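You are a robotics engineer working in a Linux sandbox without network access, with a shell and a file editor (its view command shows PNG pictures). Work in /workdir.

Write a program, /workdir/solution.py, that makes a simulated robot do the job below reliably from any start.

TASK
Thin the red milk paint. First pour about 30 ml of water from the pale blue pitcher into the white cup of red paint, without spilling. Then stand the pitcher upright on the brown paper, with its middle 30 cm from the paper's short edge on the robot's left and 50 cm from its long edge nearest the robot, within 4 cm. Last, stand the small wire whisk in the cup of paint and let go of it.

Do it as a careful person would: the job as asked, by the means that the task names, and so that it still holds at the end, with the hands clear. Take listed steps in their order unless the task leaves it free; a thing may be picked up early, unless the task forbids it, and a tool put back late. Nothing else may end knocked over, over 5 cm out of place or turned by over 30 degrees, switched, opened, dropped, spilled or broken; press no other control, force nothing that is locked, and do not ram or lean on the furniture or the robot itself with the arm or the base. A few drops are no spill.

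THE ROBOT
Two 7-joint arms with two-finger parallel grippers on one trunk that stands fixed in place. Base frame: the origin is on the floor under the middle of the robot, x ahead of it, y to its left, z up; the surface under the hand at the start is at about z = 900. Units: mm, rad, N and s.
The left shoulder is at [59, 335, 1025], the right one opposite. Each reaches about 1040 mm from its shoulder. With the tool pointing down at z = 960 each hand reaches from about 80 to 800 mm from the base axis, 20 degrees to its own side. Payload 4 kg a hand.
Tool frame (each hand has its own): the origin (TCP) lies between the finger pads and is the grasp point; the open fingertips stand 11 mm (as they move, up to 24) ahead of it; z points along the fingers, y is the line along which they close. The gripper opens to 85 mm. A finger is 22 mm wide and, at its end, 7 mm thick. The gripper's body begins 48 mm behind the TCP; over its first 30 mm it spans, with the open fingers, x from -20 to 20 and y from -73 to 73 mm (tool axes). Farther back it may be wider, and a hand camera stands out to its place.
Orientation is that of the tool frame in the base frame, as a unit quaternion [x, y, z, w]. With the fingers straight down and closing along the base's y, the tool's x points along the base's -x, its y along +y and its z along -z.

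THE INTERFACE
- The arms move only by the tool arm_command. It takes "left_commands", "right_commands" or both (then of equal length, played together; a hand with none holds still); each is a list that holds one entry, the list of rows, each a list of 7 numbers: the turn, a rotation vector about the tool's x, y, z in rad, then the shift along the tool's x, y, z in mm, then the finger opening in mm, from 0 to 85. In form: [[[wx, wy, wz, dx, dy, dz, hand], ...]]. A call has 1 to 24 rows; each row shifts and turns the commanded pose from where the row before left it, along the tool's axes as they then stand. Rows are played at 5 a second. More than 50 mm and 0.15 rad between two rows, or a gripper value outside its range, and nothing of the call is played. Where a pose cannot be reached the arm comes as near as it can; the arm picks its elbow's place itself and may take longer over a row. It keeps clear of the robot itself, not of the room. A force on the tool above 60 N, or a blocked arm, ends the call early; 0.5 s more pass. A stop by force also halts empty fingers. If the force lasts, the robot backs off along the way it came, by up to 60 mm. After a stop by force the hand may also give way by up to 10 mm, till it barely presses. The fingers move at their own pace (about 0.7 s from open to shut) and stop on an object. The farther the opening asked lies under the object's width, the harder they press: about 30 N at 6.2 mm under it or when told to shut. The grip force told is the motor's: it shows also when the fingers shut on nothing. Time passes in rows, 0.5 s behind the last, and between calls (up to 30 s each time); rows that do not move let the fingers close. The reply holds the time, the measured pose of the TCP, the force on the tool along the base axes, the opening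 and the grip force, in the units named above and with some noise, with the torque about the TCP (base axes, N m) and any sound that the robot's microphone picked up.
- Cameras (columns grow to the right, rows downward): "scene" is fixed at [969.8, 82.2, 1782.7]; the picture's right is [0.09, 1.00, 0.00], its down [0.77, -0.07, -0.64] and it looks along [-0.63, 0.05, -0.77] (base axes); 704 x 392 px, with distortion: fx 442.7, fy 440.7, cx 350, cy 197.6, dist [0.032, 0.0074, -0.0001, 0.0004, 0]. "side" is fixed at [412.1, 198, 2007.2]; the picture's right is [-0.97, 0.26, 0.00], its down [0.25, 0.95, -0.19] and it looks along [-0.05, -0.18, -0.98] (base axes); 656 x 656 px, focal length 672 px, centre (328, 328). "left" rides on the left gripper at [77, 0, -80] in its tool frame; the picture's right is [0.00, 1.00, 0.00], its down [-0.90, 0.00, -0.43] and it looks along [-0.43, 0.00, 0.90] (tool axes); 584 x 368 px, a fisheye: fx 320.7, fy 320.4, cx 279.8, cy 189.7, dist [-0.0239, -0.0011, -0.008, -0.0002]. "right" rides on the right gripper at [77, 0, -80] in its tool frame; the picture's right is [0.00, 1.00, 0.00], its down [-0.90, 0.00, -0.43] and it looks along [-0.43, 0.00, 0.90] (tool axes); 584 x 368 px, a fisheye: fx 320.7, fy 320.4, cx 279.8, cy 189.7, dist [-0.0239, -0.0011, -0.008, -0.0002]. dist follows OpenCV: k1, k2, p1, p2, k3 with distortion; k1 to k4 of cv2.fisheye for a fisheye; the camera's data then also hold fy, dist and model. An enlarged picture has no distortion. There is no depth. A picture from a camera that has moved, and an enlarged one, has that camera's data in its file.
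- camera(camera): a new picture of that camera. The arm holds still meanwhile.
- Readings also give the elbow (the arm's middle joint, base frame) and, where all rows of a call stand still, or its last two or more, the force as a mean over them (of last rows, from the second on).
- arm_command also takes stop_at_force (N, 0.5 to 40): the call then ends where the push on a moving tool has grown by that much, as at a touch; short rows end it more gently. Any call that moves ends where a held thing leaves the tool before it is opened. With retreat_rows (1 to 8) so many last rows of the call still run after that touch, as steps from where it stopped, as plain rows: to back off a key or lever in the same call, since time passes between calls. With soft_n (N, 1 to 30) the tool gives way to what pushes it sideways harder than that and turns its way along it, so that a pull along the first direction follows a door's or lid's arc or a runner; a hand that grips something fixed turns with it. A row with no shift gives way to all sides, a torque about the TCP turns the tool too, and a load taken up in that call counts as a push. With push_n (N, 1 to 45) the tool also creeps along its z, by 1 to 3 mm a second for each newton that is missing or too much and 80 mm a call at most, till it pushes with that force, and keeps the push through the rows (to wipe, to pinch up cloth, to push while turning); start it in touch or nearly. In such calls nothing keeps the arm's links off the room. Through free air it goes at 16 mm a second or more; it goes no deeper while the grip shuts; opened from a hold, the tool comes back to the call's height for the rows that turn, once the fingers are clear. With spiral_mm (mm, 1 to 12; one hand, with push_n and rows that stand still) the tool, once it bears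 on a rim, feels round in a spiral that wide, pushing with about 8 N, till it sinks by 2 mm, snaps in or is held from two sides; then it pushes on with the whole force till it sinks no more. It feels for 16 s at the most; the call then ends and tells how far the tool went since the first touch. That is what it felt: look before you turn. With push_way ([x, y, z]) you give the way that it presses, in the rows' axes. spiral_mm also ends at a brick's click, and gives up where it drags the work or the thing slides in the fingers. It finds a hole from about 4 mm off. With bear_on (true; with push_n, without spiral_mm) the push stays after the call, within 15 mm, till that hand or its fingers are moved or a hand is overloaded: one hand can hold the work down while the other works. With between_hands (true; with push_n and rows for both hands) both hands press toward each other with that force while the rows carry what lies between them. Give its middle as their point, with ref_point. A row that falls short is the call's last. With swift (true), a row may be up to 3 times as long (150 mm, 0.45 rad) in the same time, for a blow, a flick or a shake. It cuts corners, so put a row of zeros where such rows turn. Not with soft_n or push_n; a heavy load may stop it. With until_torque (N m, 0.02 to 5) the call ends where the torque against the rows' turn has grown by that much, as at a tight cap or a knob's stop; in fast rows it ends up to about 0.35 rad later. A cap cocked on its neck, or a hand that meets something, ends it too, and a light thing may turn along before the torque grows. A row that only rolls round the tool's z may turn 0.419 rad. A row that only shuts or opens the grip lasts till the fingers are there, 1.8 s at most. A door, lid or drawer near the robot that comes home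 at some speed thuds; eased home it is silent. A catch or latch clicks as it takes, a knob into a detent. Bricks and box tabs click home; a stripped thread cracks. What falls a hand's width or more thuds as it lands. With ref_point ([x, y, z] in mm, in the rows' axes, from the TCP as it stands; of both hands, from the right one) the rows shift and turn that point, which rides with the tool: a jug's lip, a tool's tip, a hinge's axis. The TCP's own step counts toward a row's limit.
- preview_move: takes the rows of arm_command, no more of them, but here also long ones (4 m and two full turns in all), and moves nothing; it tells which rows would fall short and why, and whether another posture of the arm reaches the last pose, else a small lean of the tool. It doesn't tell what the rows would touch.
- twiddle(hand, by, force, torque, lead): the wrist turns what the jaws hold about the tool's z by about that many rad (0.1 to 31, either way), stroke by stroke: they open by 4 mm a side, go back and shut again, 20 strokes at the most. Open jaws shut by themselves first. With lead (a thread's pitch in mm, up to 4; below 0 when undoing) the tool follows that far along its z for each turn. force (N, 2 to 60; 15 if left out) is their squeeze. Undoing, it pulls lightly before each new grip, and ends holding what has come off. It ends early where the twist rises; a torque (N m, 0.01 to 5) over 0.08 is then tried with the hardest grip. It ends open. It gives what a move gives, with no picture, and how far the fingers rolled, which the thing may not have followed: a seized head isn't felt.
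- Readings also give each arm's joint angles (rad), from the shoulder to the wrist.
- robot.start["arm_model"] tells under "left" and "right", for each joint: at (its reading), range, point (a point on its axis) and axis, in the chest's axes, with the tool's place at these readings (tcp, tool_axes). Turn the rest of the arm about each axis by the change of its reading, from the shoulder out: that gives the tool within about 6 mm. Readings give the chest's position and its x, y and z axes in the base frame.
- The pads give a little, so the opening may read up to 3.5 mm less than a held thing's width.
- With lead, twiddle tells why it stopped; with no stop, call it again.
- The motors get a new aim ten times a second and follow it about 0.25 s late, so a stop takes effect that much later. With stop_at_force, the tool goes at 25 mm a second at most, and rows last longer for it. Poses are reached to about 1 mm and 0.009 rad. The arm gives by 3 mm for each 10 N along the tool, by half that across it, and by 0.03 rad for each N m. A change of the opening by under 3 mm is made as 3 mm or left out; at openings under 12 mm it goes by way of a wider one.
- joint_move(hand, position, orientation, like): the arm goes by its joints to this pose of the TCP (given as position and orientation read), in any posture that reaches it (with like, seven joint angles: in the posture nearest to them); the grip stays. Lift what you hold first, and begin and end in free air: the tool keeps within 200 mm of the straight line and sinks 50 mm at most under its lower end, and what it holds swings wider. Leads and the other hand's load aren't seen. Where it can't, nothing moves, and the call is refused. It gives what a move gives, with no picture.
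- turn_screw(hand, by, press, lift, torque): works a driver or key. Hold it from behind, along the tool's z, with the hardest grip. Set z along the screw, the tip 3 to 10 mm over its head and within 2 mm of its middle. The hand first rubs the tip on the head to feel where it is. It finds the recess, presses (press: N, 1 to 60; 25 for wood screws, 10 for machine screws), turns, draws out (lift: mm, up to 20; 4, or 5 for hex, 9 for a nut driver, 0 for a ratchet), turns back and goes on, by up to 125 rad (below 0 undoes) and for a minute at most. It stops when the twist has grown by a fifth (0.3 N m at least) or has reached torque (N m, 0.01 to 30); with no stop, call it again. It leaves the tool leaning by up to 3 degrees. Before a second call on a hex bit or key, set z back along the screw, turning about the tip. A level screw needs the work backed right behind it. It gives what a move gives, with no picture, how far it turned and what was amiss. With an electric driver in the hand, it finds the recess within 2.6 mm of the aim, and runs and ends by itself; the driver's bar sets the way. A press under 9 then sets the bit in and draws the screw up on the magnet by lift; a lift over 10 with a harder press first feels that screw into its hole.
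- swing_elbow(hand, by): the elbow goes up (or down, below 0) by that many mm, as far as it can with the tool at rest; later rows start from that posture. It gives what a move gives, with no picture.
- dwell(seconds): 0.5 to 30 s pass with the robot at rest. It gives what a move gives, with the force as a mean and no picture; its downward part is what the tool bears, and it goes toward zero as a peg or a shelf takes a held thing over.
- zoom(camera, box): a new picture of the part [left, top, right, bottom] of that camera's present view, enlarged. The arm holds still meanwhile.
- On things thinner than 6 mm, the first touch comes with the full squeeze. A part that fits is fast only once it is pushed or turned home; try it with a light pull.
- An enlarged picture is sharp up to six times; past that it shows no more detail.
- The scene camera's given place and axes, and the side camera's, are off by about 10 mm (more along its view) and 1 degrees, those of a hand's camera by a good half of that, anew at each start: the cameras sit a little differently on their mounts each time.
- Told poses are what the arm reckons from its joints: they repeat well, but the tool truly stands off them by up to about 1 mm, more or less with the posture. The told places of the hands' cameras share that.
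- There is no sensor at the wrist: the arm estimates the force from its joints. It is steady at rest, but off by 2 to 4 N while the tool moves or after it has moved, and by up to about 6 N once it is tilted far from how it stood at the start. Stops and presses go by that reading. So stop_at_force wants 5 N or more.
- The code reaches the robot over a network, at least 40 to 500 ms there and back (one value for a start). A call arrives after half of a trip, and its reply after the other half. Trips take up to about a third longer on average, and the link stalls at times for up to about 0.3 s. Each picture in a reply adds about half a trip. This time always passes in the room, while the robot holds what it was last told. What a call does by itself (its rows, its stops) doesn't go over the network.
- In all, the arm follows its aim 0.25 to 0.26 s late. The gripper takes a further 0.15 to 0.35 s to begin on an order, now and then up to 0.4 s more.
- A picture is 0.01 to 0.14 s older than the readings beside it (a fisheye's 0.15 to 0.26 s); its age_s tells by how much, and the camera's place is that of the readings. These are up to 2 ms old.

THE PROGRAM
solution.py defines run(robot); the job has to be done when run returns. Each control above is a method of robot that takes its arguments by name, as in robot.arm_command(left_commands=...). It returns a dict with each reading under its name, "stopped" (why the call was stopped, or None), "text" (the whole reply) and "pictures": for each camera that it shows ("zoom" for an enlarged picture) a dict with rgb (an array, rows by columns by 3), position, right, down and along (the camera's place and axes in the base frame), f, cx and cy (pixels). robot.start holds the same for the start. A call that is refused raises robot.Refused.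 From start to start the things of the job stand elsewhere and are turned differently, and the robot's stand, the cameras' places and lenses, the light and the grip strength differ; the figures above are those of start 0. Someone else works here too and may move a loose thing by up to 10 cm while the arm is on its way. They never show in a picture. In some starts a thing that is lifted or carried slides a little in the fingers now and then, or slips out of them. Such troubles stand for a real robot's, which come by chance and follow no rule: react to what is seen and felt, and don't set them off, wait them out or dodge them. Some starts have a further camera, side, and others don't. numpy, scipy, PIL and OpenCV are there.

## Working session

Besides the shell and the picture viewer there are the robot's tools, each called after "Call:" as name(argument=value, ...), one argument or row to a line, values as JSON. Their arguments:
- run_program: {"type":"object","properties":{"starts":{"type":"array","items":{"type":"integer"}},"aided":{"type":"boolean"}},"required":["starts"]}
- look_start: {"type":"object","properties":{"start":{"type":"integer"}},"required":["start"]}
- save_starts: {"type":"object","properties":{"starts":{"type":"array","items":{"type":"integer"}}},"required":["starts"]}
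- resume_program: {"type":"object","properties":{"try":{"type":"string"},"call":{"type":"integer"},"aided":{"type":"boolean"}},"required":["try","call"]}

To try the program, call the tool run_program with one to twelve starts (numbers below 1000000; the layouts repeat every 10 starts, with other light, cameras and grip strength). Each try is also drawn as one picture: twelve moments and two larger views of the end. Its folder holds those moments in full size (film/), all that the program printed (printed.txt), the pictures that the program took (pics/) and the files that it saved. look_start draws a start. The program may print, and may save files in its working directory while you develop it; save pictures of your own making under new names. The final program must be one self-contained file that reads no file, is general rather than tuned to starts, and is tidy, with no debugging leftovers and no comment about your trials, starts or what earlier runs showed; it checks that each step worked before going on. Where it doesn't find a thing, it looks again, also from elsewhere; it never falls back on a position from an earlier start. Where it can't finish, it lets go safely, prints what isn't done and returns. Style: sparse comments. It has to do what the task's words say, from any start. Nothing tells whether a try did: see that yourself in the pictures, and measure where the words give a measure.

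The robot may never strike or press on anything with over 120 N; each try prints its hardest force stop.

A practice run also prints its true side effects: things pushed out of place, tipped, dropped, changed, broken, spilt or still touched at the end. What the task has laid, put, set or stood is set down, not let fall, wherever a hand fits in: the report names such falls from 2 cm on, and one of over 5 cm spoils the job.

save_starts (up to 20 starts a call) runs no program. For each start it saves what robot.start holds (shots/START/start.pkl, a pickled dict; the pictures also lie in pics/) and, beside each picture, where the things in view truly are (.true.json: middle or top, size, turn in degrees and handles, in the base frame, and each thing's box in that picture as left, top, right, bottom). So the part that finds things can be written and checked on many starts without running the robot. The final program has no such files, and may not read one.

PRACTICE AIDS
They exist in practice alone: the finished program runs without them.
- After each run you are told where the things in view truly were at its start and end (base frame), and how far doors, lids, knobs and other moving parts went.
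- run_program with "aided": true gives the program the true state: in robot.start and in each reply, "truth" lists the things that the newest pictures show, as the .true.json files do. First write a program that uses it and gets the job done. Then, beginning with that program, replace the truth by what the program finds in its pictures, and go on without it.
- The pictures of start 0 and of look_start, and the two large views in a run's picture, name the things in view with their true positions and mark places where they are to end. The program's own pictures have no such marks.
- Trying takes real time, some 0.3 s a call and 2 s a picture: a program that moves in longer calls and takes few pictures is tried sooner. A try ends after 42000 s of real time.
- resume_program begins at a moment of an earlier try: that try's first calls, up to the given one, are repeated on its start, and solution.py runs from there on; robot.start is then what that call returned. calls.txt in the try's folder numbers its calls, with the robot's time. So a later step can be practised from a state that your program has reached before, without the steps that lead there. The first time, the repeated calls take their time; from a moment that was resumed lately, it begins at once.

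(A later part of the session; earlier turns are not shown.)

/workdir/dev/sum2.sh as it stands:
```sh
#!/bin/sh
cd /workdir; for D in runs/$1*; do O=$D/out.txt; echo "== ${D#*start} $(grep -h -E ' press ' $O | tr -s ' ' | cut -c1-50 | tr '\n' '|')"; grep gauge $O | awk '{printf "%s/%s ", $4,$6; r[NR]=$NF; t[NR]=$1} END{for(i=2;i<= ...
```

Call:
run_program(
  starts=[140,141,142,143,144,145,146,147,148,149],
)

```text
start 140: the program ran to its end; ended at 145 s after 66 calls; force stops 0; side effects: pitcher is still touched; paint cup is still touched; picture: runs/038_start140/film.png
truly, at the start (base frame, mm): pale blue pitcher middle [627.0, 249.0, 978.0], turned 99.0 degrees; paint cup middle [358.0, -216.0, 938.0], turned -148.0 degrees; papered table top top [540.0, -350.0, 900.0], turned -90.0 degrees; mini whisk middle [316.0, -49.0, 912.0], turned -6.0 degrees; white mixing cup middle [280.0, 545.0, 938.0], turned -90.0 degrees; kitchen scale tare button middle [238.0, 679.0, 919.0], slid to -0.0 (shut 0.0, open 2.0); bottle cap middle [326.0, 273.0, 1030.0], turned -28.0 degrees; powder spoon middle [475.0, 650.0, 909.0], turned -87.0 degrees; two-inch paint brush middle [405.0, 7.0, 907.0], turned 4.0 degrees; kitchen scale middle [320.0, 740.0, 909.0], turned -86.0 degrees; yellow mixing cup middle [580.0, 550.0, 938.0], turned -90.0 degrees; bonding agent bottle middle [326.0, 273.0, 967.0], turned -28.0 degrees; kraft paper sheet middle [534.0, -366.0, 900.0], its own corners [[172.0, 361.0, 900.0], [165.0, -1089.0, 900.0], [887.0, -1094.0, 900.0], [888.0, 385.0, 900.0]], 100% lying open; powder tub middle [590.0, 760.0, 943.0], turned -55.0 degrees; mixer switch middle [424.0, 872.0, 933.0], slid to 0.0 (shut 0.0, open 12.0);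 used measuring scoop middle [356.0, 181.0, 918.0], turned -90.0 degrees
truly, at the end (base frame, mm): pale blue pitcher middle [530.0, -227.0, 1002.0], turned 172.0 degrees; paint cup middle [358.0, -216.0, 938.0], turned -148.0 degrees; papered table top top [540.0, -350.0, 900.0], turned -90.0 degrees; mini whisk middle [316.0, -49.0, 912.0], turned -6.0 degrees; kraft paper sheet middle [534.0, -366.0, 900.0], its own corners [[172.0, 361.0, 900.0], [165.0, -1089.0, 900.0], [887.0, -1094.0, 900.0], [888.0, 385.0, 900.0]], 100% lying open; two-inch paint brush middle [405.0, 7.0, 907.0], turned 4.0 degrees; half-painted board middle [504.0, -475.0, 910.0], turned -21.0 degrees; used measuring scoop middle [356.0, 181.0, 918.0], turned -90.0 degrees
truly, parts that move: kitchen scale tare button slides from 0 (shut) to 2 (open) mm: -0 at the start, -0 to -0 on the way, -0 at the end; mixer switch slides from 0 (shut) to 12 (open) mm: 0 at the start, 0 to 0 on the way, 0 at the end

start 141: the program ran to its end; ended at 259 s after 139 calls; force stops 0; side effects: spilled 5 ml, which were soaked up; picture: runs/038_start141/film.png
truly, at the start (base frame, mm): pale blue pitcher middle [510.0, 370.0, 978.0], turned 89.0 degrees; paint cup middle [502.0, -71.0, 938.0], turned -75.0 degrees; papered table top top [540.0, -300.0, 900.0], turned -90.0 degrees; mini whisk middle [316.0, 1.0, 912.0], turned -6.0 degrees; bottle cap middle [326.0, 323.0, 1030.0], turned -28.0 degrees; bonding agent bottle middle [326.0, 323.0, 967.0], turned -28.0 degrees; used measuring scoop middle [356.0, 231.0, 918.0], turned -90.0 degrees; two-inch paint brush middle [405.0, 57.0, 907.0], turned 4.0 degrees; kraft paper sheet middle [534.0, -316.0, 900.0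], its own corners [[172.0, 411.0, 900.0], [165.0, -1039.0, 900.0], [887.0, -1044.0, 900.0], [888.0, 435.0, 900.0]], 100% lying open; white mixing cup middle [280.0, 595.0, 938.0], turned -90.0 degrees
truly, at the end (base frame, mm): pale blue pitcher middle [663.0, 122.0, 978.0], turned 174.0 degrees; paint cup middle [502.0, -71.0, 938.0], turned -75.0 degrees; papered table top top [540.0, -300.0, 900.0], turned -90.0 degrees; mini whisk middle [522.0, -58.0, 960.0], turned -151.0 degrees; bottle cap middle [326.0, 323.0, 1030.0], turned -28.0 degrees; bonding agent bottle middle [326.0, 323.0, 967.0], turned -28.0 degrees; white mixing cup middle [280.0, 595.0, 938.0], turned -90.0 degrees; used measuring scoop middle [356.0, 231.0, 918.0], turned -90.0 degrees; half-painted board middle [504.0, -424.0, 910.0], turned -21.0 degrees; kraft paper sheet middle [534.0, -316.0, 900.0], its own corners [[172.0, 411.0, 900.0], [165.0, -1039.0, 900.0], [887.0, -1044.0, 900.0], [888.0, 435.0, 900.0]], 100% lying open; wax lump middle [339.0, -697.0, 906.0], turned -90.0 degrees

start 142: the program ran to its end; ended at 227 s after 137 calls; force stops 0; side effects: none; picture: runs/038_start142/film.png
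truly, at the start (base frame, mm): pale blue pitcher middle [535.0, 141.0, 978.0], turned -105.0 degrees; paint cup middle [521.0, -184.0, 938.0], turned 108.0 degrees; papered table top top [540.0, -400.0, 900.0], turned -90.0 degrees; mini whisk middle [316.0, -99.0, 912.0], turned -6.0 degrees; bottle cap middle [326.0, 223.0, 1030.0], turned -28.0 degrees; used measuring scoop middle [356.0, 131.0, 918.0], turned -90.0 degrees; bonding agent bottle middle [326.0, 223.0, 967.0], turned -28.0 degrees; two-inch paint brush middle [405.0, -43.0, 907.0], turned 4.0 degrees; kraft paper sheet middle [534.0, -416.0, 900.0], its own corners [[172.0, 311.0, 900.0], [165.0, -1139.0, 900.0], [887.0, -1144.0, 900.0], [888.0, 335.0, 900.0]], 100% lying open; half-painted board middle [504.0, -524.0, 910.0], turned -21.0 degrees
truly, at the end (base frame, mm): pale blue pitcher middle [659.0, 30.0, 978.0], turned -129.0 degrees; paint cup middle [521.0, -187.0, 938.0], turned 114.0 degrees; papered table top top [540.0, -400.0, 900.0], turned -90.0 degrees; mini whisk middle [545.0, -181.0, 960.0], turned -169.0 degrees; bottle cap middle [326.0, 223.0, 1030.0], turned -28.0 degrees; white mixing cup middle [280.0, 495.0, 938.0], turned -90.0 degrees; bonding agent bottle middle [326.0, 223.0, 967.0], turned -28.0 degrees; kitchen scale tare button middle [238.0, 629.0, 919.0], slid to -0.0 (shut 0.0, open 2.0); half-painted board middle [504.0, -524.0, 910.0], turned -21.0 degrees; powder spoon middle [475.0, 600.0, 909.0], turned -87.0 degrees; kraft paper sheet middle [534.0, -416.0, 900.0], its own corners [[172.0, 310.0, 900.0], [165.0, -1139.0, 900.0], [887.0, -1144.0, 900.0], [888.0, 335.0, 900.0]], 100% lying open; yellow mixing cup middle [580.0, 500.0, 938.0], turned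 -90.0 degrees; kitchen scale middle [320.0, 690.0, 909.0], turned -86.0 degrees; used measuring scoop middle [356.0, 131.0, 918.0], turned -90.0 degrees
truly, parts that move: kitchen scale tare button slides from 0 (shut) to 2 (open) mm: -0 at the start, -0 to -0 on the way, -0 at the end

start 143: the program ran to its end; ended at 304 s after 154 calls; force stops 0; side effects: none; picture: runs/038_start143/film.png
truly, at the start (base frame, mm): pale blue pitcher middle [673.0, 237.0, 978.0], turned -136.0 degrees; paint cup middle [195.0, -198.0, 938.0], turned 92.0 degrees; papered table top top [540.0, -400.0, 900.0], turned -90.0 degrees; mini whisk middle [316.0, -99.0, 912.0], turned -6.0 degrees; white mixing cup middle [280.0, 495.0, 938.0], turned -90.0 degrees; kitchen scale tare button middle [238.0, 629.0, 919.0], slid to -0.0 (shut 0.0, open 2.0); powder spoon middle [475.0, 600.0, 909.0], turned -87.0 degrees; kitchen scale middle [320.0, 690.0, 909.0], turned -86.0 degrees; two-inch paint brush middle [405.0, -43.0, 907.0], turned 4.0 degrees; bottle cap middle [326.0, 223.0, 1030.0], turned -28.0 degrees; yellow mixing cup middle [580.0, 500.0, 938.0], turned -90.0 degrees; kraft paper sheet middle [534.0, -416.0, 900.0], its own corners [[172.0, 311.0, 900.0], [165.0, -1139.0, 900.0], [887.0, -1144.0, 900.0], [888.0, 335.0, 900.0]], 100% lying open; mixer switch middle [424.0, 822.0, 933.0], slid to 0.0 (shut 0.0, open 12.0); bonding agent bottle middle [326.0, 223.0, 967.0], turned -28.0 degrees; powder tub middle [590.0, 710.0, 943.0], turned -55.0 degrees; cordless paint mixer middle [423.0, 822.0, 915.0], turned -90.0 degrees
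truly, at the end (base frame, mm): pale blue pitcher middle [649.0, 21.0, 978.0], turned 30.0 degrees; paint cup middle [195.0, -198.0, 938.0], turned 92.0 degrees; papered table top top [540.0, -400.0, 900.0], turned -90.0 degrees; mini whisk middle [171.0, -193.0, 960.0], turned -3.0 degrees; bottle cap middle [325.0, 222.0, 1030.0], turned -28.0 degrees; white mixing cup middle [280.0, 495.0, 938.0], turned -90.0 degrees; bonding agent bottle middle [325.0, 222.0, 967.0], turned -28.0 degrees; half-painted board middle [504.0, -524.0, 910.0], turned -21.0 degrees; powder spoon middle [475.0, 600.0, 909.0], turned -87.0 degrees; kraft paper sheet middle [534.0, -416.0, 900.0], its own corners [[172.0, 311.0, 900.0], [165.0, -1139.0, 900.0], [887.0, -1144.0, 900.0], [888.0, 335.0, 900.0]], 100% lying open; yellow mixing cup middle [580.0, 500.0, 938.0], turned -90.0 degrees; kitchen scale middle [320.0, 690.0, 909.0], turned -86.0 degrees; used measuring scoop middle [356.0, 131.0, 918.0], turned -90.0 degrees
truly, parts that move: kitchen scale tare button slides from 0 (shut) to 2 (open) mm: -0 at the start, -0 to -0 on the way, -0 at the end; mixer switch slides from 0 (shut) to 12 (open) mm: 0 at the start, 0 to 0 on the way, 0 at the end

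start 144: the program ran to its end; ended at 279 s after 140 calls; force stops 0; side effects: none; picture: runs/038_start144/film.png
truly, at the start (base frame, mm): pale blue pitcher middle [568.0, 288.0, 978.0], turned 160.0 degrees; paint cup middle [498.0, -144.0, 938.0], turned 154.0 degrees; papered table top top [540.0, -300.0, 900.0], turned -90.0 degrees; mini whisk middle [316.0, 1.0, 912.0], turned -6.0 degrees; white mixing cup middle [280.0, 595.0, 938.0], turned -90.0 degrees; bottle cap middle [326.0, 323.0, 1030.0], turned -28.0 degrees; kitchen scale tare button middle [238.0, 729.0, 919.0], slid to -0.0 (shut 0.0, open 2.0); two-inch paint brush middle [405.0, 57.0, 907.0], turned 4.0 degrees; powder spoon middle [475.0, 700.0, 909.0], turned -87.0 degrees; kitchen scale middle [320.0, 790.0, 909.0], turned -86.0 degrees; bonding agent bottle middle [326.0, 323.0, 967.0], turned -28.0 degrees; yellow mixing cup middle [580.0, 600.0, 938.0], turned -90.0 degrees; kraft paper sheet middle [534.0, -316.0, 900.0], its own corners [[172.0, 411.0, 900.0], [165.0, -1039.0, 900.0], [887.0, -1044.0, 900.0], [888.0, 435.0, 900.0]], 100% lying open; used measuring scoop middle [356.0, 231.0, 918.0], turned -90.0 degrees; mixer switch middle [424.0, 922.0, 933.0], slid to 0.0 (shut 0.0, open 12.0); powder tub middle [590.0, 810.0, 943.0], turned -55.0 degrees
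truly, at the end (base frame, mm): pale blue pitcher middle [681.0, 112.0, 978.0], turned 160.0 degrees; paint cup middle [499.0, -143.0, 938.0], turned 154.0 degrees; papered table top top [540.0, -300.0, 900.0], turned -90.0 degrees; mini whisk middle [523.0, -145.0, 960.0], turned -178.0 degrees; bottle cap middle [326.0, 323.0, 1030.0], turned -28.0 degrees; bonding agent bottle middle [326.0, 323.0, 967.0], turned -28.0 degrees; used measuring scoop middle [356.0, 231.0, 918.0], turned -90.0 degrees; half-painted board middle [504.0, -424.0, 910.0], turned -21.0 degrees; kraft paper sheet middle [534.0, -316.0, 900.0], its own corners [[172.0, 411.0, 900.0], [165.0, -1039.0, 900.0], [887.0, -1044.0, 900.0], [888.0, 435.0, 900.0]], 100% lying open; wax lump middle [339.0, -697.0, 906.0], turned -90.0 degrees
truly, parts that move: kitchen scale tare button slides from 0 (shut) to 2 (open) mm: -0 at the start, -0 to -0 on the way, -0 at the end; mixer switch slides from 0 (shut) to 12 (open) mm: 0 at the start, 0 to 0 on the way, 0 at the end

start 145: the program ran to its end; ended at 243 s after 128 calls; force stops 0; side effects: none; picture: runs/038_start145/film.png
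truly, at the start (base frame, mm): pale blue pitcher middle [552.0, 197.0, 978.0], turned 75.0 degrees; paint cup middle [357.0, -229.0, 938.0], turned -89.0 degrees; papered table top top [540.0, -350.0, 900.0], turned -90.0 degrees; mini whisk middle [316.0, -49.0, 912.0], turned -6.0 degrees; bottle cap middle [326.0, 273.0, 1030.0], turned -28.0 degrees; used measuring scoop middle [356.0, 181.0, 918.0], turned -90.0 degrees; two-inch paint brush middle [405.0, 7.0, 907.0], turned 4.0 degrees; bonding agent bottle middle [326.0, 273.0, 967.0], turned -28.0 degrees; kraft paper sheet middle [534.0, -366.0, 900.0], its own corners [[172.0, 361.0, 900.0], [165.0, -1089.0, 900.0], [887.0, -1094.0, 900.0], [888.0, 385.0, 900.0]], 100% lying open
truly, at the end (base frame, mm): pale blue pitcher middle [657.0, 80.0, 978.0], turned -129.0 degrees; paint cup middle [357.0, -228.0, 938.0], turned -89.0 degrees; papered table top top [540.0, -350.0, 900.0], turned -90.0 degrees; mini whisk middle [380.0, -219.0, 961.0], turned -149.0 degrees; bottle cap middle [326.0, 272.0, 1030.0], turned -28.0 degrees; bonding agent bottle middle [326.0, 272.0, 967.0], turned -28.0 degrees; white mixing cup middle [280.0, 545.0, 938.0], turned -90.0 degrees; half-painted board middle [504.0, -475.0, 910.0], turned -21.0 degrees; used measuring scoop middle [356.0, 181.0, 918.0], turned -90.0 degrees; kraft paper sheet middle [534.0, -366.0, 900.0], its own corners [[172.0, 361.0, 900.0], [165.0, -1089.0, 900.0], [887.0, -1094.0, 900.0], [888.0, 385.0, 900.0]], 100% lying open; powder spoon middle [475.0, 650.0, 909.0], turned -87.0 degrees; yellow mixing cup middle [580.0, 550.0, 938.0], turned -90.0 degrees

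start 146: the program ran to its end; ended at 314 s after 176 calls; force stops 0; side effects: spilled 6 ml, which were soaked up; picture: runs/038_start146/film.png
truly, at the start (base frame, mm): pale blue pitcher middle [621.0, 328.0, 978.0], turned 39.0 degrees; paint cup middle [225.0, -186.0, 938.0], turned -66.0 degrees; papered table top top [540.0, -350.0, 900.0], turned -90.0 degrees; mini whisk middle [316.0, -49.0, 912.0], turned -6.0 degrees; white mixing cup middle [280.0, 545.0, 938.0], turned -90.0 degrees; kitchen scale tare button middle [238.0, 679.0, 919.0], slid to -0.0 (shut 0.0, open 2.0); kitchen scale middle [320.0, 740.0, 909.0], turned -86.0 degrees; two-inch paint brush middle [405.0, 7.0, 907.0], turned 4.0 degrees; powder spoon middle [475.0, 650.0, 909.0], turned -87.0 degrees; bottle cap middle [326.0, 273.0, 1030.0], turned -28.0 degrees; yellow mixing cup middle [580.0, 550.0, 938.0], turned -90.0 degrees; bonding agent bottle middle [326.0, 273.0, 967.0], turned -28.0 degrees; mixer switch middle [424.0, 872.0, 933.0], slid to 0.0 (shut 0.0, open 12.0); kraft paper sheet middle [534.0, -366.0, 900.0], its own corners [[172.0, 361.0, 900.0], [165.0, -1089.0, 900.0], [887.0, -1094.0, 900.0], [888.0, 385.0, 900.0]], 100% lying open; powder tub middle [590.0, 760.0, 943.0], turned -55.0 degrees; cordless paint mixer middle [423.0, 872.0, 915.0], turned -90.0 degrees
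truly, at the end (base frame, mm): pale blue pitcher middle [647.0, 72.0, 978.0], turned 24.0 degrees; paint cup middle [225.0, -184.0, 938.0], turned -66.0 degrees; papered table top top [540.0, -350.0, 900.0], turned -90.0 degrees; mini whisk middle [202.0, -190.0, 960.0], turned 15.0 degrees; bottle cap middle [326.0, 273.0, 1030.0], turned -28.0 degrees; bonding agent bottle middle [326.0, 273.0, 967.0], turned -28.0 degrees; white mixing cup middle [280.0, 545.0, 938.0], turned -90.0 degrees; half-painted board middle [504.0, -475.0, 910.0], turned -21.0 degrees; used measuring scoop middle [356.0, 181.0, 918.0], turned -90.0 degrees; kraft paper sheet middle [534.0, -366.0, 900.0], its own corners [[172.0, 361.0, 900.0], [165.0, -1089.0, 900.0], [887.0, -1094.0, 900.0], [888.0, 385.0, 900.0]], 100% lying open; kitchen scale tare button middle [238.0, 679.0, 919.0], slid to -0.0 (shut 0.0, open 2.0); powder spoon middle [475.0, 650.0, 909.0], turned -87.0 degrees; yellow mixing cup middle [580.0, 550.0, 938.0], turned -90.0 degrees
truly, parts that move: kitchen scale tare button slides from 0 (shut) to 2 (open) mm: -0 at the start, -0 to -0 on the way, -0 at the end; mixer switch slides from 0 (shut) to 12 (open) mm: 0 at the start, 0 to 0 on the way, 0 at the end

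start 147: the program ran to its end; ended at 294 s after 152 calls; force stops 0; side effects: none; picture: runs/038_start147/film.png
truly, at the start (base frame, mm): pale blue pitcher middle [745.0, 215.0, 978.0], turned -170.0 degrees; paint cup middle [247.0, -120.0, 938.0], turned 138.0 degrees; papered table top top [590.0, -300.0, 900.0], turned -90.0 degrees; mini whisk middle [366.0, 1.0, 912.0], turned -6.0 degrees; white mixing cup middle [330.0, 595.0, 938.0], turned -90.0 degrees; bottle cap middle [376.0, 323.0, 1030.0], turned -28.0 degrees; kitchen scale tare button middle [288.0, 729.0, 919.0], slid to -0.0 (shut 0.0, open 2.0); two-inch paint brush middle [455.0, 57.0, 907.0], turned 4.0 degrees; bonding agent bottle middle [376.0, 323.0, 967.0], turned -28.0 degrees; kitchen scale middle [370.0, 790.0, 909.0], turned -86.0 degrees; powder spoon middle [525.0, 700.0, 909.0], turned -87.0 degrees; kraft paper sheet middle [584.0, -316.0, 900.0], its own corners [[222.0, 411.0, 900.0], [215.0, -1039.0, 900.0], [937.0, -1044.0, 900.0], [938.0, 435.0, 900.0]], 100% lying open; yellow mixing cup middle [630.0, 600.0, 938.0], turned -90.0 degrees
truly, at the end (base frame, mm): pale blue pitcher middle [697.0, 127.0, 978.0], turned 178.0 degrees; paint cup middle [253.0, -124.0, 938.0], turned 133.0 degrees; papered table top top [590.0, -300.0, 900.0], turned -90.0 degrees; mini whisk middle [229.0, -126.0, 959.0], turned 5.0 degrees; bottle cap middle [375.0, 322.0, 1030.0], turned -28.0 degrees; bonding agent bottle middle [375.0, 322.0, 967.0], turned -28.0 degrees; white mixing cup middle [330.0, 595.0, 938.0], turned -90.0 degrees; used measuring scoop middle [406.0, 231.0, 918.0], turned -90.0 degrees; half-painted board middle [554.0,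 -424.0, 910.0], turned -21.0 degrees; wax lump middle [389.0, -697.0, 906.0], turned -90.0 degrees
truly, parts that move: kitchen scale tare button slides from 0 (shut) to 2 (open) mm: -0 at the start, -0 to -0 on the way, -0 at the end

start 148: the program ran to its end; ended at 504 s after 318 calls; force stops 0; side effects: spilled 85 ml or g; spilled 72 ml, which were soaked up; paint cup was pushed out of place; something was spilt; picture: runs/038_start148/film.png
truly, at the start (base frame, mm): pale blue pitcher middle [647.0, 269.0, 978.0], turned -70.0 degrees; paint cup middle [291.0, -153.0, 938.0], turned 99.0 degrees; papered table top top [540.0, -300.0, 900.0], turned -90.0 degrees; mini whisk middle [316.0, 1.0, 912.0], turned -6.0 degrees; white mixing cup middle [280.0, 595.0, 938.0], turned -90.0 degrees; bottle cap middle [326.0, 323.0, 1030.0], turned -28.0 degrees; two-inch paint brush middle [405.0, 57.0, 907.0], turned 4.0 degrees; kitchen scale tare button middle [238.0, 729.0, 919.0], slid to -0.0 (shut 0.0, open 2.0); powder spoon middle [475.0, 700.0, 909.0], turned -87.0 degrees; bonding agent bottle middle [326.0, 323.0, 967.0], turned -28.0 degrees; kitchen scale middle [320.0, 790.0, 909.0], turned -86.0 degrees; kraft paper sheet middle [534.0, -316.0, 900.0], its own corners [[172.0, 411.0, 900.0], [165.0, -1039.0, 900.0], [887.0, -1044.0, 900.0], [888.0, 435.0, 900.0]], 100% lying open; yellow mixing cup middle [580.0, 600.0, 938.0], turned -90.0 degrees; half-painted board middle [504.0, -424.0, 910.0], turned -21.0 degrees; used measuring scoop middle [356.0, 231.0, 918.0], turned -90.0 degrees
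truly, at the end (base frame, mm): pale blue pitcher middle [660.0, 118.0, 978.0], turned 142.0 degrees; paint cup middle [266.0, -211.0, 952.0], turned 105.0 degrees; papered table top top [540.0, -300.0, 900.0], turned -90.0 degrees; mini whisk middle [226.0, -7.0, 912.0], turned -1.0 degrees; bottle cap middle [325.0, 322.0, 1030.0], turned -28.0 degrees; bonding agent bottle middle [325.0, 322.0, 967.0], turned -28.0 degrees; white mixing cup middle [280.0, 595.0, 938.0], turned -90.0 degrees; used measuring scoop middle [356.0, 231.0, 918.0], turned -90.0 degrees; half-painted board middle [504.0, -424.0, 910.0], turned -21.0 degrees; kraft paper sheet middle [534.0, -316.0, 900.0], its own corners [[172.0, 410.0, 900.0], [165.0, -1039.0, 900.0], [887.0, -1044.0, 900.0], [888.0, 435.0, 900.0]], 100% lying open; wax lump middle [339.0, -697.0, 906.0], turned -90.0 degrees
truly, parts that move: kitchen scale tare button slides from 0 (shut) to 2 (open) mm: -0 at the start, -0 to -0 on the way, -0 at the end

start 149: the program ran to its end; ended at 152 s after 71 calls; force stops 0; side effects: pitcher is still touched; paint cup is still touched; picture: runs/038_start149/film.png
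truly, at the start (base frame, mm): pale blue pitcher middle [562.0, 248.0, 978.0], turned -61.0 degrees; paint cup middle [524.0, -175.0, 938.0], turned -102.0 degrees; papered table top top [540.0, -400.0, 900.0], turned -90.0 degrees; mini whisk middle [316.0, -99.0, 912.0], turned -6.0 degrees; white mixing cup middle [280.0, 495.0, 938.0], turned -90.0 degrees; kitchen scale tare button middle [238.0, 629.0, 919.0], slid to -0.0 (shut 0.0, open 2.0); kitchen scale middle [320.0, 690.0, 909.0], turned -86.0 degrees; powder spoon middle [475.0, 600.0, 909.0], turned -87.0 degrees; two-inch paint brush middle [405.0, -43.0, 907.0], turned 4.0 degrees; yellow mixing cup middle [580.0, 500.0, 938.0], turned -90.0 degrees; bottle cap middle [326.0, 223.0, 1030.0], turned -28.0 degrees; mixer switch middle [424.0, 822.0, 933.0], slid to 0.0 (shut 0.0, open 12.0); cordless paint mixer middle [423.0, 822.0, 915.0], turned -90.0 degrees; powder tub middle [590.0, 710.0, 943.0], turned -55.0 degrees; bonding agent bottle middle [326.0, 223.0, 967.0], turned -28.0 degrees; used measuring scoop middle [356.0, 131.0, 918.0], turned -90.0 degrees
truly, at the end (base frame, mm): pale blue pitcher middle [653.0, -46.0, 1003.0], turned -159.0 degrees; paint cup middle [524.0, -175.0, 938.0], turned -102.0 degrees; papered table top top [540.0, -400.0, 900.0], turned -90.0 degrees; mini whisk middle [316.0, -99.0, 912.0], turned -6.0 degrees; two-inch paint brush middle [405.0, -43.0, 907.0], turned 4.0 degrees; kraft paper sheet middle [534.0, -416.0, 900.0], its own corners [[172.0, 311.0, 900.0], [165.0, -1139.0, 900.0], [887.0, -1144.0, 900.0], [888.0, 335.0, 900.0]], 100% lying open; half-painted board middle [504.0, -525.0, 910.0], turned -21.0 degrees; used measuring scoop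 middle [356.0, 131.0, 918.0], turned -90.0 degrees; bottle cap middle [326.0, 223.0, 1030.0], turned -28.0 degrees
truly, parts that move: kitchen scale tare button slides from 0 (shut) to 2 (open) mm: -0 at the start, -0 to -0 on the way, -0 at the end; mixer switch slides from 0 (shut) to 12 (open) mm: 0 at the start, 0 to 0 on the way, 0 at the end
```

```bash
cd /workdir; dev/sum2.sh 038 130; for s in 140 149; do echo == $s; grep -v " Fz " runs/038_start$s/out.txt | tail -32 | cut -c1-170; done
```

```text
== 140  78.9 press -100 8 [ 0.7 -0.3 20.3] 0.8|
 dt 0.0
the left arm stopped: out of reach.|the left arm stopped: out of reach.|the left arm stopped: out of reach.|the left arm stopped: out of reach.|the left arm stopped: stopped in row 2 (left hand): the arm |the left arm stopped: out of reach.|the left arm stopped: out of reach.|Stopped: the left arm stopped: out of reach. Not done: pour |the left arm stopped: out of reach.|Could not clear the hands: the left arm stopped: stopped in |144.8 end real 4.9 min|
== 141  90.4 press -110 8 [-1.3 -2.4 20.2] 0.1|
5.1/-5.0~ 65.8/-8.5 65.8/12.4~ 65.8/7.1 65.8/22.7 56.4/23.8 56.4/23.8 56.4/23.8 65.0/19.5 66.2/22.7 56.4/30.9 56.4/30.9 56.4/30.9 
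156.3 SETTLE 23.8 expected 30.8|166.4 SETTLE 30.9 expected 29.6|193.5 FINAL ml 29.8 reckoned 30.9|237.4 whisk share 0.62  |259.4 end real 23.4 min|
== 142  83.7 press -120 8 [-2. 0.7 20.7] 1.9|
62.0/0.0 63.0/-10.3~ 64.2/-4.6 65.3/-3.9 65.2/-1.1 66.3/1.4 67.1/11.0 67.1/12.4 67.1/18.5 67.4/22.7 57.3/30.2 57.3/30.2 57.3/30.2 
148.6 SETTLE 30.2 expected 29.9|172.8 FINAL ml 30.2 reckoned 30.2|213.1 whisk share 0.89  |226.7 end real 19.5 min|
== 143 156.9 press -60 8 [ 4. 1.5 17.3] -2.5|
/1.4 59.4/1.4 60.2/1.4 61.4/1.1 62.4/1.4 63.5/1.1 64.3/1.1 65.6/-2.5~ 66.4/-8.5 67.5/6.4 67.9/27.7~ 58.3/29.8 58.3/30.2 58.3/29.8 
217.4 SETTLE 29.8 expected 30.2|250.6 FINAL ml 29.1 reckoned 29.8|291.6 whisk share 0.81  |303.7 end real 23.6 min|
== 144  93.9 press -120 8 [ 0.2 -0.9 23.8] 3.0|
0.7 62.5/0.4 63.5/0.4 64.6/0.7 65.5/0.7 66.5/0.7 67.5/-10.6~ 68.8/-1.8 69.6/7.5 70.1/12.4 70.1/19.9 60.1/27.3 60.1/27.3 60.1/27.3 
177.0 SETTLE 27.3 expected 29.7|the pitcher slid in the fingers.|209.8 FINAL ml 26.6 reckoned 27.3|256.9 whisk share 0.89  |278.5 end real 20.3 min|
== 145  87.0 press -90 8 [ 1.2 -2.5 22.5] 3.1|
1/0.7 60.4/1.1 61.0/1.1 62.4/1.1 63.0/1.1 64.4/-3.2 65.4/-3.5 66.4/0.4 67.4/7.5 67.6/15.6 67.6/19.2 57.8/27.0 57.8/27.0 57.8/26.6 
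159.6 SETTLE 27.0 expected 29.6|186.6 FINAL ml 26.6 reckoned 27.0|229.8 whisk share 0.63  |243.4 end real 17.6 min|
== 146 146.0 press -50 16 [-0.9 -1.2 22.5] 2.2|
65.4/19.2 66.3/19.2 67.3/15.3 67.4/16.0 58.3/20.6 58.3/20.9 58.3/20.9 66.7/21.7 67.8/17.8 68.4/22.0 58.8/26.6 58.8/27.0 58.8/26.6 
212.0 SETTLE 18.5 expected 29.7|224.3 SETTLE 20.9 expected 29.6|235.2 SETTLE 26.6 expected 30.5|265.1 FINAL ml 27.0 reckoned 26.6|305.1 whisk share 0.87  |313.7 end real 32.7 min|
== 147 150.7 press -40 8 [-0.7 -0.9 20.4] 1.0|
59.2/-0.7 60.3/-1.1 61.2/-0.7 62.2/-9.6 63.7/-9.2 64.5/5.7~ 64.5/6.4~ 64.5/5.3 64.8/6.7~ 64.8/18.8~ 55.1/27.0 55.1/27.0 55.1/27.0 
217.1 SETTLE 27.0 expected 31.0|248.6 FINAL ml 27.3 reckoned 27.0|286.2 whisk share 0.78  |293.7 end real 27.8 min|
== 148 142.7 press -80 8 [ 2.2 -0.3 21.4] 2.2|358.1 press -70 8 [ 2.4 0.4 21.9] 1.6|380.8 press -70 8 [ 2.4 1.8 22.4] 2.5|403.4 press -70 8 [ 3.6 1.6 21.8] 2.2|425.2 press -70 8 [ 1.9 0.7 21.9] 2.4|447.0 press -70 8 [ 3.8 -0.7 21.1] 1.5|469.4 press -70 8 [ 2.7 1.3 20.5] 1.2|493.3 press -70 8 [ 1.8 0.8 22.8] 2.3|
58.9/-1.1 60.0/-1.4 61.0/-0.7 62.2/-1.4 63.2/-6.0 64.2/-4.3 65.3/-4.6~ 66.2/2.5 67.0/13.8 66.9/22.4 57.0/32.3 57.0/32.3 57.0/32.3 
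the pitcher slid in the fingers.|208.0 SETTLE 32.3 expected 29.8|the pitcher is not in the hand.|307.7 FINAL ml 33.4 reckoned 32.3|320.4 searching whisk share 0.26|the whisk was not where it had been seen.|found no way to the whisk.|found no way to the whisk.|found no way to the whisk.|found no way to the whisk.|found no way to the whisk.|found no way to the whisk.|Stopped: found no way to the whisk. Not done: stand the whis|503.5 end real 44.2 min|
== 149  92.5 press -120 8 [-1.4 2.2 21.3] 0.8|
 dt 0.0
the left arm stopped: out of reach.|the left arm stopped: out of reach.|the left arm stopped: out of reach.|the left arm stopped: out of reach.|the left arm stopped: out of reach.|the left arm stopped: stopped in row 2 (left hand): the arm |the left arm stopped: out of reach.|Stopped: the left arm stopped: out of reach. Not done: pour |the left arm stopped: out of reach.|Could not clear the hands: the left arm stopped: out of reac|152.1 end real 4.7 min|
== 140
 42.8 survey 9 pitcher  cup  whisk  [663.  71. 900.]
 42.8 holds 99 [-100] [0.16]
 66.2 travel right {'index': 52.0, 'bearing': -100, 'ease': 0.74, 'cost': 0.85}
 67.2 confirm cup  
 69.1 confirm cup  
 78.9 press -100 8 [ 0.7 -0.3 20.3] 0.8
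 95.6 travel left {'index': 5.0, 'yaw': 171, 'ease': 0.78, 'cost': 0.42}
 98.7 confirm pitcher  share 0.89
100.0 confirm pitcher  share 0.90
108.3 grip  sh [74 74 74 74 73 77] turn [-0.5 -0.  -0.8] mm 1.5 open 58.8 z 20
109.9 way pitcher {'yaw': 171, 'swing': 1.26, 'ease': 0.77, 'cost': 0.11} open 58.8
114.0 grip  sh [76 75 75 75 75 74] turn [ 0.2  0.2 -1.7] mm 4.6 open 58.8 z 61
118.3 grip  sh [75 75 75 75 74 77] turn [ 0.4  0.  -1.7] mm 6.2 open 58.8 z 58
122.1 grip  sh [78 78 78 79 78 76] turn [ 0.9  0.7 -4.2] mm 10.2 open 58.3 z 75
Trying again: the left arm stopped: out of reach.
Trying again: the left arm stopped: out of reach.
Trying again: the left arm stopped: out of reach.
Trying again: the left arm stopped: out of reach.
135.0 STOP arm_command stopped in row 2 (left hand): the arm was blocked; the commanded pose is now the
Trying again: the left arm stopped: stopped in row 2 (left hand): the arm was blocked; the commanded pose is now the measured one.
Trying again: the left arm stopped: out of reach.
Trying again: the left arm stopped: out of reach.
Stopped: the left arm stopped: out of reach. Not done: pour the water; stand the pitcher on its place; stand the whisk in the cup.
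Trying again: the left arm stopped: out of reach.
144.8 STOP arm_command stopped in row 2 (left hand): the arm was blocked; the commanded pose is now the
Could not clear the hands: the left arm stopped: stopped in row 2 (left hand): the arm was blocked; the commanded pose is now the measured one.
144.8 end real 4.9 min
== 149
 48.1 survey 9 pitcher  cup  whisk  [663.  19. 900.]
 48.1 holds -61 [-120] [0.07]
 72.2 travel right {'index': 48.0, 'bearing': -120, 'ease': 0.84, 'cost': 0.97}
 73.6 confirm cup  
 76.0 confirm cup  
 92.5 press -120 8 [-1.4  2.2 21.3] 0.8
100.5 travel left {'index': 0.0, 'yaw': 179, 'ease': 0.37, 'cost': 0.23}
104.0 confirm pitcher  share 0.89
105.9 confirm pitcher  share 0.91
115.2 grip  sh [76 76 77 76 77 70] turn [ 0.4 -0.1  0.5] mm 1.3 open 58.9 z 20
117.5 way pitcher {'yaw': 179, 'swing': -2.09, 'ease': 0.37, 'cost': 0.08} open 58.9
121.6 grip  sh [78 77 77 78 77 70] turn [ 0.9 -0.4  0.8] mm 0.8 open 58.9 z 33
126.9 grip  sh [79 79 79 79 79 80] turn [ 0.1 -0.2  2.4] mm 12.5 open 58.9 z 49
Trying again: the left arm stopped: out of reach.
Trying again: the left arm stopped: out of reach.
Trying again: the left arm stopped: out of reach.
Trying again: the left arm stopped: out of reach.
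Trying again: the left arm stopped: out of reach.
143.3 STOP arm_command stopped in row 2 (left hand): the arm was blocked; the commanded pose is now the
Trying again: the left arm stopped: stopped in row 2 (left hand): the arm was blocked; the commanded pose is now the measured one.
Trying again: the left arm stopped: out of reach.
Stopped: the left arm stopped: out of reach. Not done: pour the water; stand the pitcher on its place; stand the whisk in the cup.
Trying again: the left arm stopped: out of reach.
Could not clear the hands: the left arm stopped: out of reach.
152.1 end real 4.7 minawk: cmd. line:1: (FILENAME=- FNR=21) fatal: division by zero attempted
awk: cmd. line:1: (FILENAME=- FNR=18) fatal: division by zero attempted
awk: cmd. line:1: (FILENAME=- FNR=15) fatal: division by zero attempted
awk: cmd. line:1: (FILENAME=- FNR=18) fatal: division by zero attempted
awk: cmd. line:1: (FILENAME=- FNR=16) fatal: division by zero attempted
awk: cmd. line:1: (FILENAME=- FNR=28) fatal: division by zero attempted
awk: cmd. line:1: (FILENAME=- FNR=15) fatal: division by zero attempted
awk: cmd. line:1: (FILENAME=- FNR=15) fatal: division by zero attempted
```

```bash
cd /workdir; grep -vE " gauge | stream " runs/038_start148/out.txt | cut -c1-150 | tail -95
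```

```text
363.8 freed real 1543
365.9 travel right {'index': 58.0, 'bearing': -70, 'ease': 0.98, 'cost': 1.28}
367.1 confirm cup  
369.0 confirm cup  
370.6 Fz 0.9 z 991.3 arm_command right_commands
372.6 Fz -0.1 z 989.5 arm_command right_commands
373.4 Fz -1.0 z 988.7 arm_command right_commands
374.3 Fz 0.1 z 986.9 arm_command right_commands
376.1 Fz 5.4 z 986.1 arm_command right_commands
376.9 Fz 9.0 z 985.7 arm_command right_commands
377.7 Fz 14.3 z 985.6 arm_command right_commands
378.6 Fz 17.8 z 985.4 arm_command right_commands
380.8 press -70 8 [ 2.4  1.8 22.4] 2.5
380.8 travel left None
Trying again: found no way to the whisk.
386.5 freed real 1664
388.6 travel right {'index': 58.0, 'bearing': -70, 'ease': 1.0, 'cost': 1.28}
389.9 confirm cup  
391.7 confirm cup  
393.3 Fz -0.2 z 991.3 arm_command right_commands
395.3 Fz -0.3 z 990.3 arm_command right_commands
396.1 Fz -0.2 z 988.6 arm_command right_commands
396.9 Fz -0.9 z 987.1 arm_command right_commands
397.8 Fz 3.8 z 986.5 arm_command right_commands
399.4 Fz 10.7 z 985.8 arm_command right_commands
400.3 Fz 14.1 z 985.7 arm_command right_commands
401.1 Fz 17.2 z 985.5 arm_command right_commands
402.0 Fz 23.7 z 985.5 arm_command right_commands
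403.4 Fz 19.6 z 986.0 arm_command bear_on
403.4 press -70 8 [ 3.6  1.6 21.8] 2.2
403.4 travel left None
Trying again: found no way to the whisk.
409.1 freed real 1721
411.2 travel right {'index': 58.0, 'bearing': -70, 'ease': 1.0, 'cost': 1.28}
412.5 confirm cup  
414.3 confirm cup  
415.9 Fz 0.2 z 991.3 arm_command right_commands
417.9 Fz 0.5 z 990.1 arm_command right_commands
418.8 Fz 0.5 z 989.1 arm_command right_commands
419.6 Fz -0.5 z 987.4 arm_command right_commands
420.4 Fz 2.3 z 986.4 arm_command right_commands
421.3 Fz 7.2 z 986.4 arm_command right_commands
422.1 Fz 12.4 z 985.9 arm_command right_commands
422.9 Fz 15.8 z 985.8 arm_command right_commands
423.8 Fz 18.9 z 985.6 arm_command right_commands
425.2 press -70 8 [ 1.9  0.7 21.9] 2.4
425.2 travel left None
Trying again: found no way to the whisk.
430.9 freed real 1782
433.1 travel right {'index': 58.0, 'bearing': -70, 'ease': 1.0, 'cost': 1.28}
434.3 confirm cup  
436.1 confirm cup  
437.8 Fz -0.9 z 991.7 arm_command right_commands
439.7 Fz -0.3 z 989.8 arm_command right_commands
440.6 Fz 0.3 z 988.3 arm_command right_commands
441.4 Fz 2.7 z 987.3 arm_command right_commands
442.2 Fz 4.7 z 986.3 arm_command right_commands
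443.9 Fz 10.5 z 985.6 arm_command right_commands
444.7 Fz 15.7 z 985.3 arm_command right_commands
445.6 Fz 19.1 z 985.2 arm_command right_commands
447.0 press -70 8 [ 3.8 -0.7 21.1] 1.5
447.0 travel left None
Trying again: found no way to the whisk.
452.7 freed real 1860
455.3 travel right {'index': 58.0, 'bearing': -70, 'ease': 1.0, 'cost': 1.29}
456.6 confirm cup  
458.4 confirm cup  
460.0 Fz -0.4 z 991.1 arm_command right_commands
462.1 Fz 1.8 z 989.6 arm_command right_commands
462.9 Fz -0.3 z 988.6 arm_command right_commands
463.8 Fz 2.4 z 986.9 arm_command right_commands
464.6 Fz 6.3 z 986.3 arm_command right_commands
466.3 Fz 12.8 z 985.9 arm_command right_commands
468.0 Fz 18.7 z 985.4 arm_command right_commands
469.4 press -70 8 [ 2.7  1.3 20.5] 1.2
469.4 travel left None
Trying again: found no way to the whisk.
475.2 freed real 1944
478.6 travel right {'index': 58.0, 'bearing': -70, 'ease': 1.0, 'cost': 1.31}
479.8 confirm cup  
481.6 confirm cup  
483.3 Fz 1.1 z 991.0 arm_command right_commands
485.2 Fz -0.5 z 989.6 arm_command right_commands
486.1 Fz -0.2 z 988.2 arm_command right_commands
486.9 Fz 1.2 z 987.2 arm_command right_commands
487.7 Fz 4.4 z 986.3 arm_command right_commands
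488.6 Fz 8.7 z 985.9 arm_command right_commands
490.2 Fz 14.4 z 985.3 arm_command right_commands
491.9 Fz 23.6 z 985.0 arm_command right_commands
493.3 Fz 20.5 z 985.3 arm_command bear_on
493.3 press -70 8 [ 1.8  0.8 22.8] 2.3
493.3 travel left None
Stopped: found no way to the whisk. Not done: stand the whisk in the cup.
499.9 freed real 2168
503.5 end real 44.2 min
```

View /workdir/runs/038_start140/film.png

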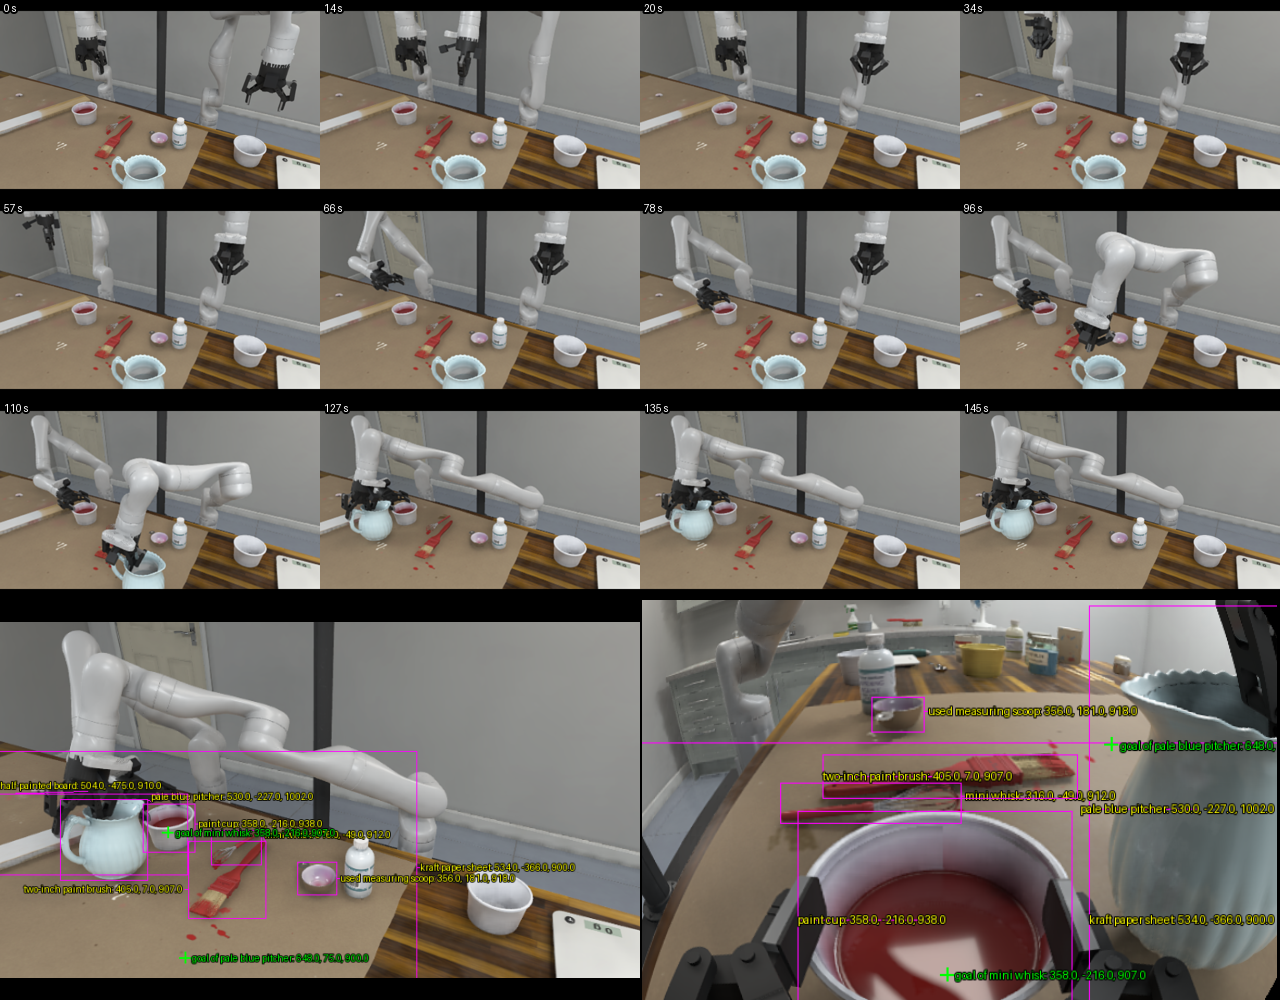

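```bash
cd /workdir; tail -14 runs/038_start140/calls.txt; grep -vE " gauge | stream | Fz " runs/038_start148/out.txt | cut -c1-150 | head -62
```

```text
53 118.3 s arm_command
54 118.4 s camera
55 122.1 s arm_command
56 122.2 s camera
57 126.9 s arm_command
58 128.8 s arm_command
59 130.6 s arm_command
60 132.5 s arm_command
61 135.0 s arm_command
62 136.9 s arm_command
63 138.9 s arm_command
64 140.8 s arm_command
65 142.5 s arm_command
66 144.8 s arm_command
 42.7 survey 9 pitcher  cup  whisk  [661. 117. 900.]
 42.7 holds -70 [-30] [-1.39]
 42.7 holds -70 [-70] [-0.06]
 42.7 holds -94 [-40] [-0.44]
 42.7 holds -154 [-70] [0.1]
 42.7 holds -22 [-70] [-0.15]
 42.7 holds 170 [-80] [0.08]
 42.7 holds 146 [-70] [0.13]
 42.7 holds 86 [-70] [0.17]
 75.8 travel left {'index': 2.0, 'ease': 1.0, 'cost': 0.23}
 79.2 confirm pitcher  share 0.92
 80.5 confirm pitcher  share 0.85
 89.0 grip  sh [84 83 83 84 77 73] turn [-0.8  0.   1.5] mm 2.2 open 59.6 z 22
 90.7 way pitcher {'swing': -2.51, 'ease': 1.0, 'cost': 0.06} open 59.6
 94.9 grip  sh [84 84 84 84 77 76] turn [-0.8 -0.1  1.4] mm 2.0 open 59.6 z 18
100.1 grip  sh [80 80 79 80 71 63] turn [-1.8  0.7  0.8] mm 23.9 open 59.2 z 0
104.3 STOP arm_command stopped in row 6 (left hand): the force on the tool changed by as much as was as
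107.1 set down dz 0.9
109.3 confirm pitcher  share 0.91
Trying again: the pitcher slid in the fingers.
111.4 holds 178 [-70] [0.03]
128.6 travel right {'index': 56.0, 'bearing': -80, 'ease': 0.82, 'cost': 1.09}
129.8 confirm cup  
131.6 confirm cup  
142.7 press -80 8 [ 2.2 -0.3 21.4] 2.2
155.4 travel left {'index': 7.0, 'yaw': 10, 'ease': 0.68, 'cost': 0.51}
157.6 confirm pitcher  share 0.92
159.0 confirm pitcher  share 0.88
168.7 grip  sh [82 82 81 84 81 79] turn [ 1.  -0.5 -2. ] mm 2.0 open 59.2 z 22
170.6 way pitcher {'yaw': 9, 'swing': -2.93, 'ease': 0.64, 'cost': 0.26} open 59.2
175.9 grip  sh [82 83 83 83 83 80] turn [ 3.4 -0.  -3.2] mm 3.4 open 59.2 z 61
181.3 grip  sh [60 60 62 64 62 64] turn [ 3.4 -0.  -3.2] mm 3.4 open 59.2 z 104
185.6 grip  sh [46 44 44 51 43 59] turn [ 3.4 -0.  -3.2] mm 3.4 open 58.8 z 76
187.2 base 41.8
208.0 SETTLE 32.3 expected 29.8
211.2 way pitcher {'swing': 0.63, 'ease': 1.0, 'cost': 0.21} open 58.8
215.0 grip  sh [79 78 79 75 72 77] turn [ 7.7 -2.2 -7.8] mm 8.8 open 58.4 z 89
218.4 STOP arm_command stopped in row 9 (left hand): the held thing left the tool; the commanded pose i
229.4 searching pitcher share 0.78
258.8 search pitcher 
Trying again: the pitcher is not in the hand.
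268.8 travel left {'index': 5.0, 'ease': 1.0, 'cost': 0.19}
272.0 confirm pitcher  share 0.83
273.4 confirm pitcher  share 0.79
281.7 grip  sh [77 79 78 77 77 79] turn [ 1.3  0.2 -1.3] mm 1.8 open 58.8 z 23
283.5 way pitcher {'swing': 1.26, 'ease': 1.0, 'cost': 0.15} open 58.8
286.9 grip  sh [78 78 78 79 78 78] turn [ 1.  -0.2 -1.5] mm 1.5 open 58.8 z 19
290.6 grip  sh [78 77 75 77 76 76] turn [ 0.8 -0.  -1.5] mm 1.6 open 58.8 z 33
295.1 grip  sh [78 78 77 78 76 74] turn [ 0.8  0.  -1.5] mm 1.8 open 58.8 z 34
299.9 STOP arm_command stopped in row 7 (left hand): the force on the tool changed by as much as was as
303.6 set down dz 0.7
305.8 confirm pitcher  share 0.91
307.7 FINAL ml 33.4 reckoned 32.3
313.5 travel left {'index': 0.0, 'handle': 165, 'roll': -25, 'ease': 0.27, 'cost': 0.1}
320.4 searching whisk share 0.26
332.9 search whisk 
Trying again: the whisk was not where it had been seen.
339.3 freed real 1423
343.1 travel right {'index': 58.0, 'bearing': -70, 'ease': 0.98, 'cost': 1.29}
344.3 confirm cup  
346.2 confirm cup  
358.1 press -70 8 [ 2.4  0.4 21.9] 1.6
```

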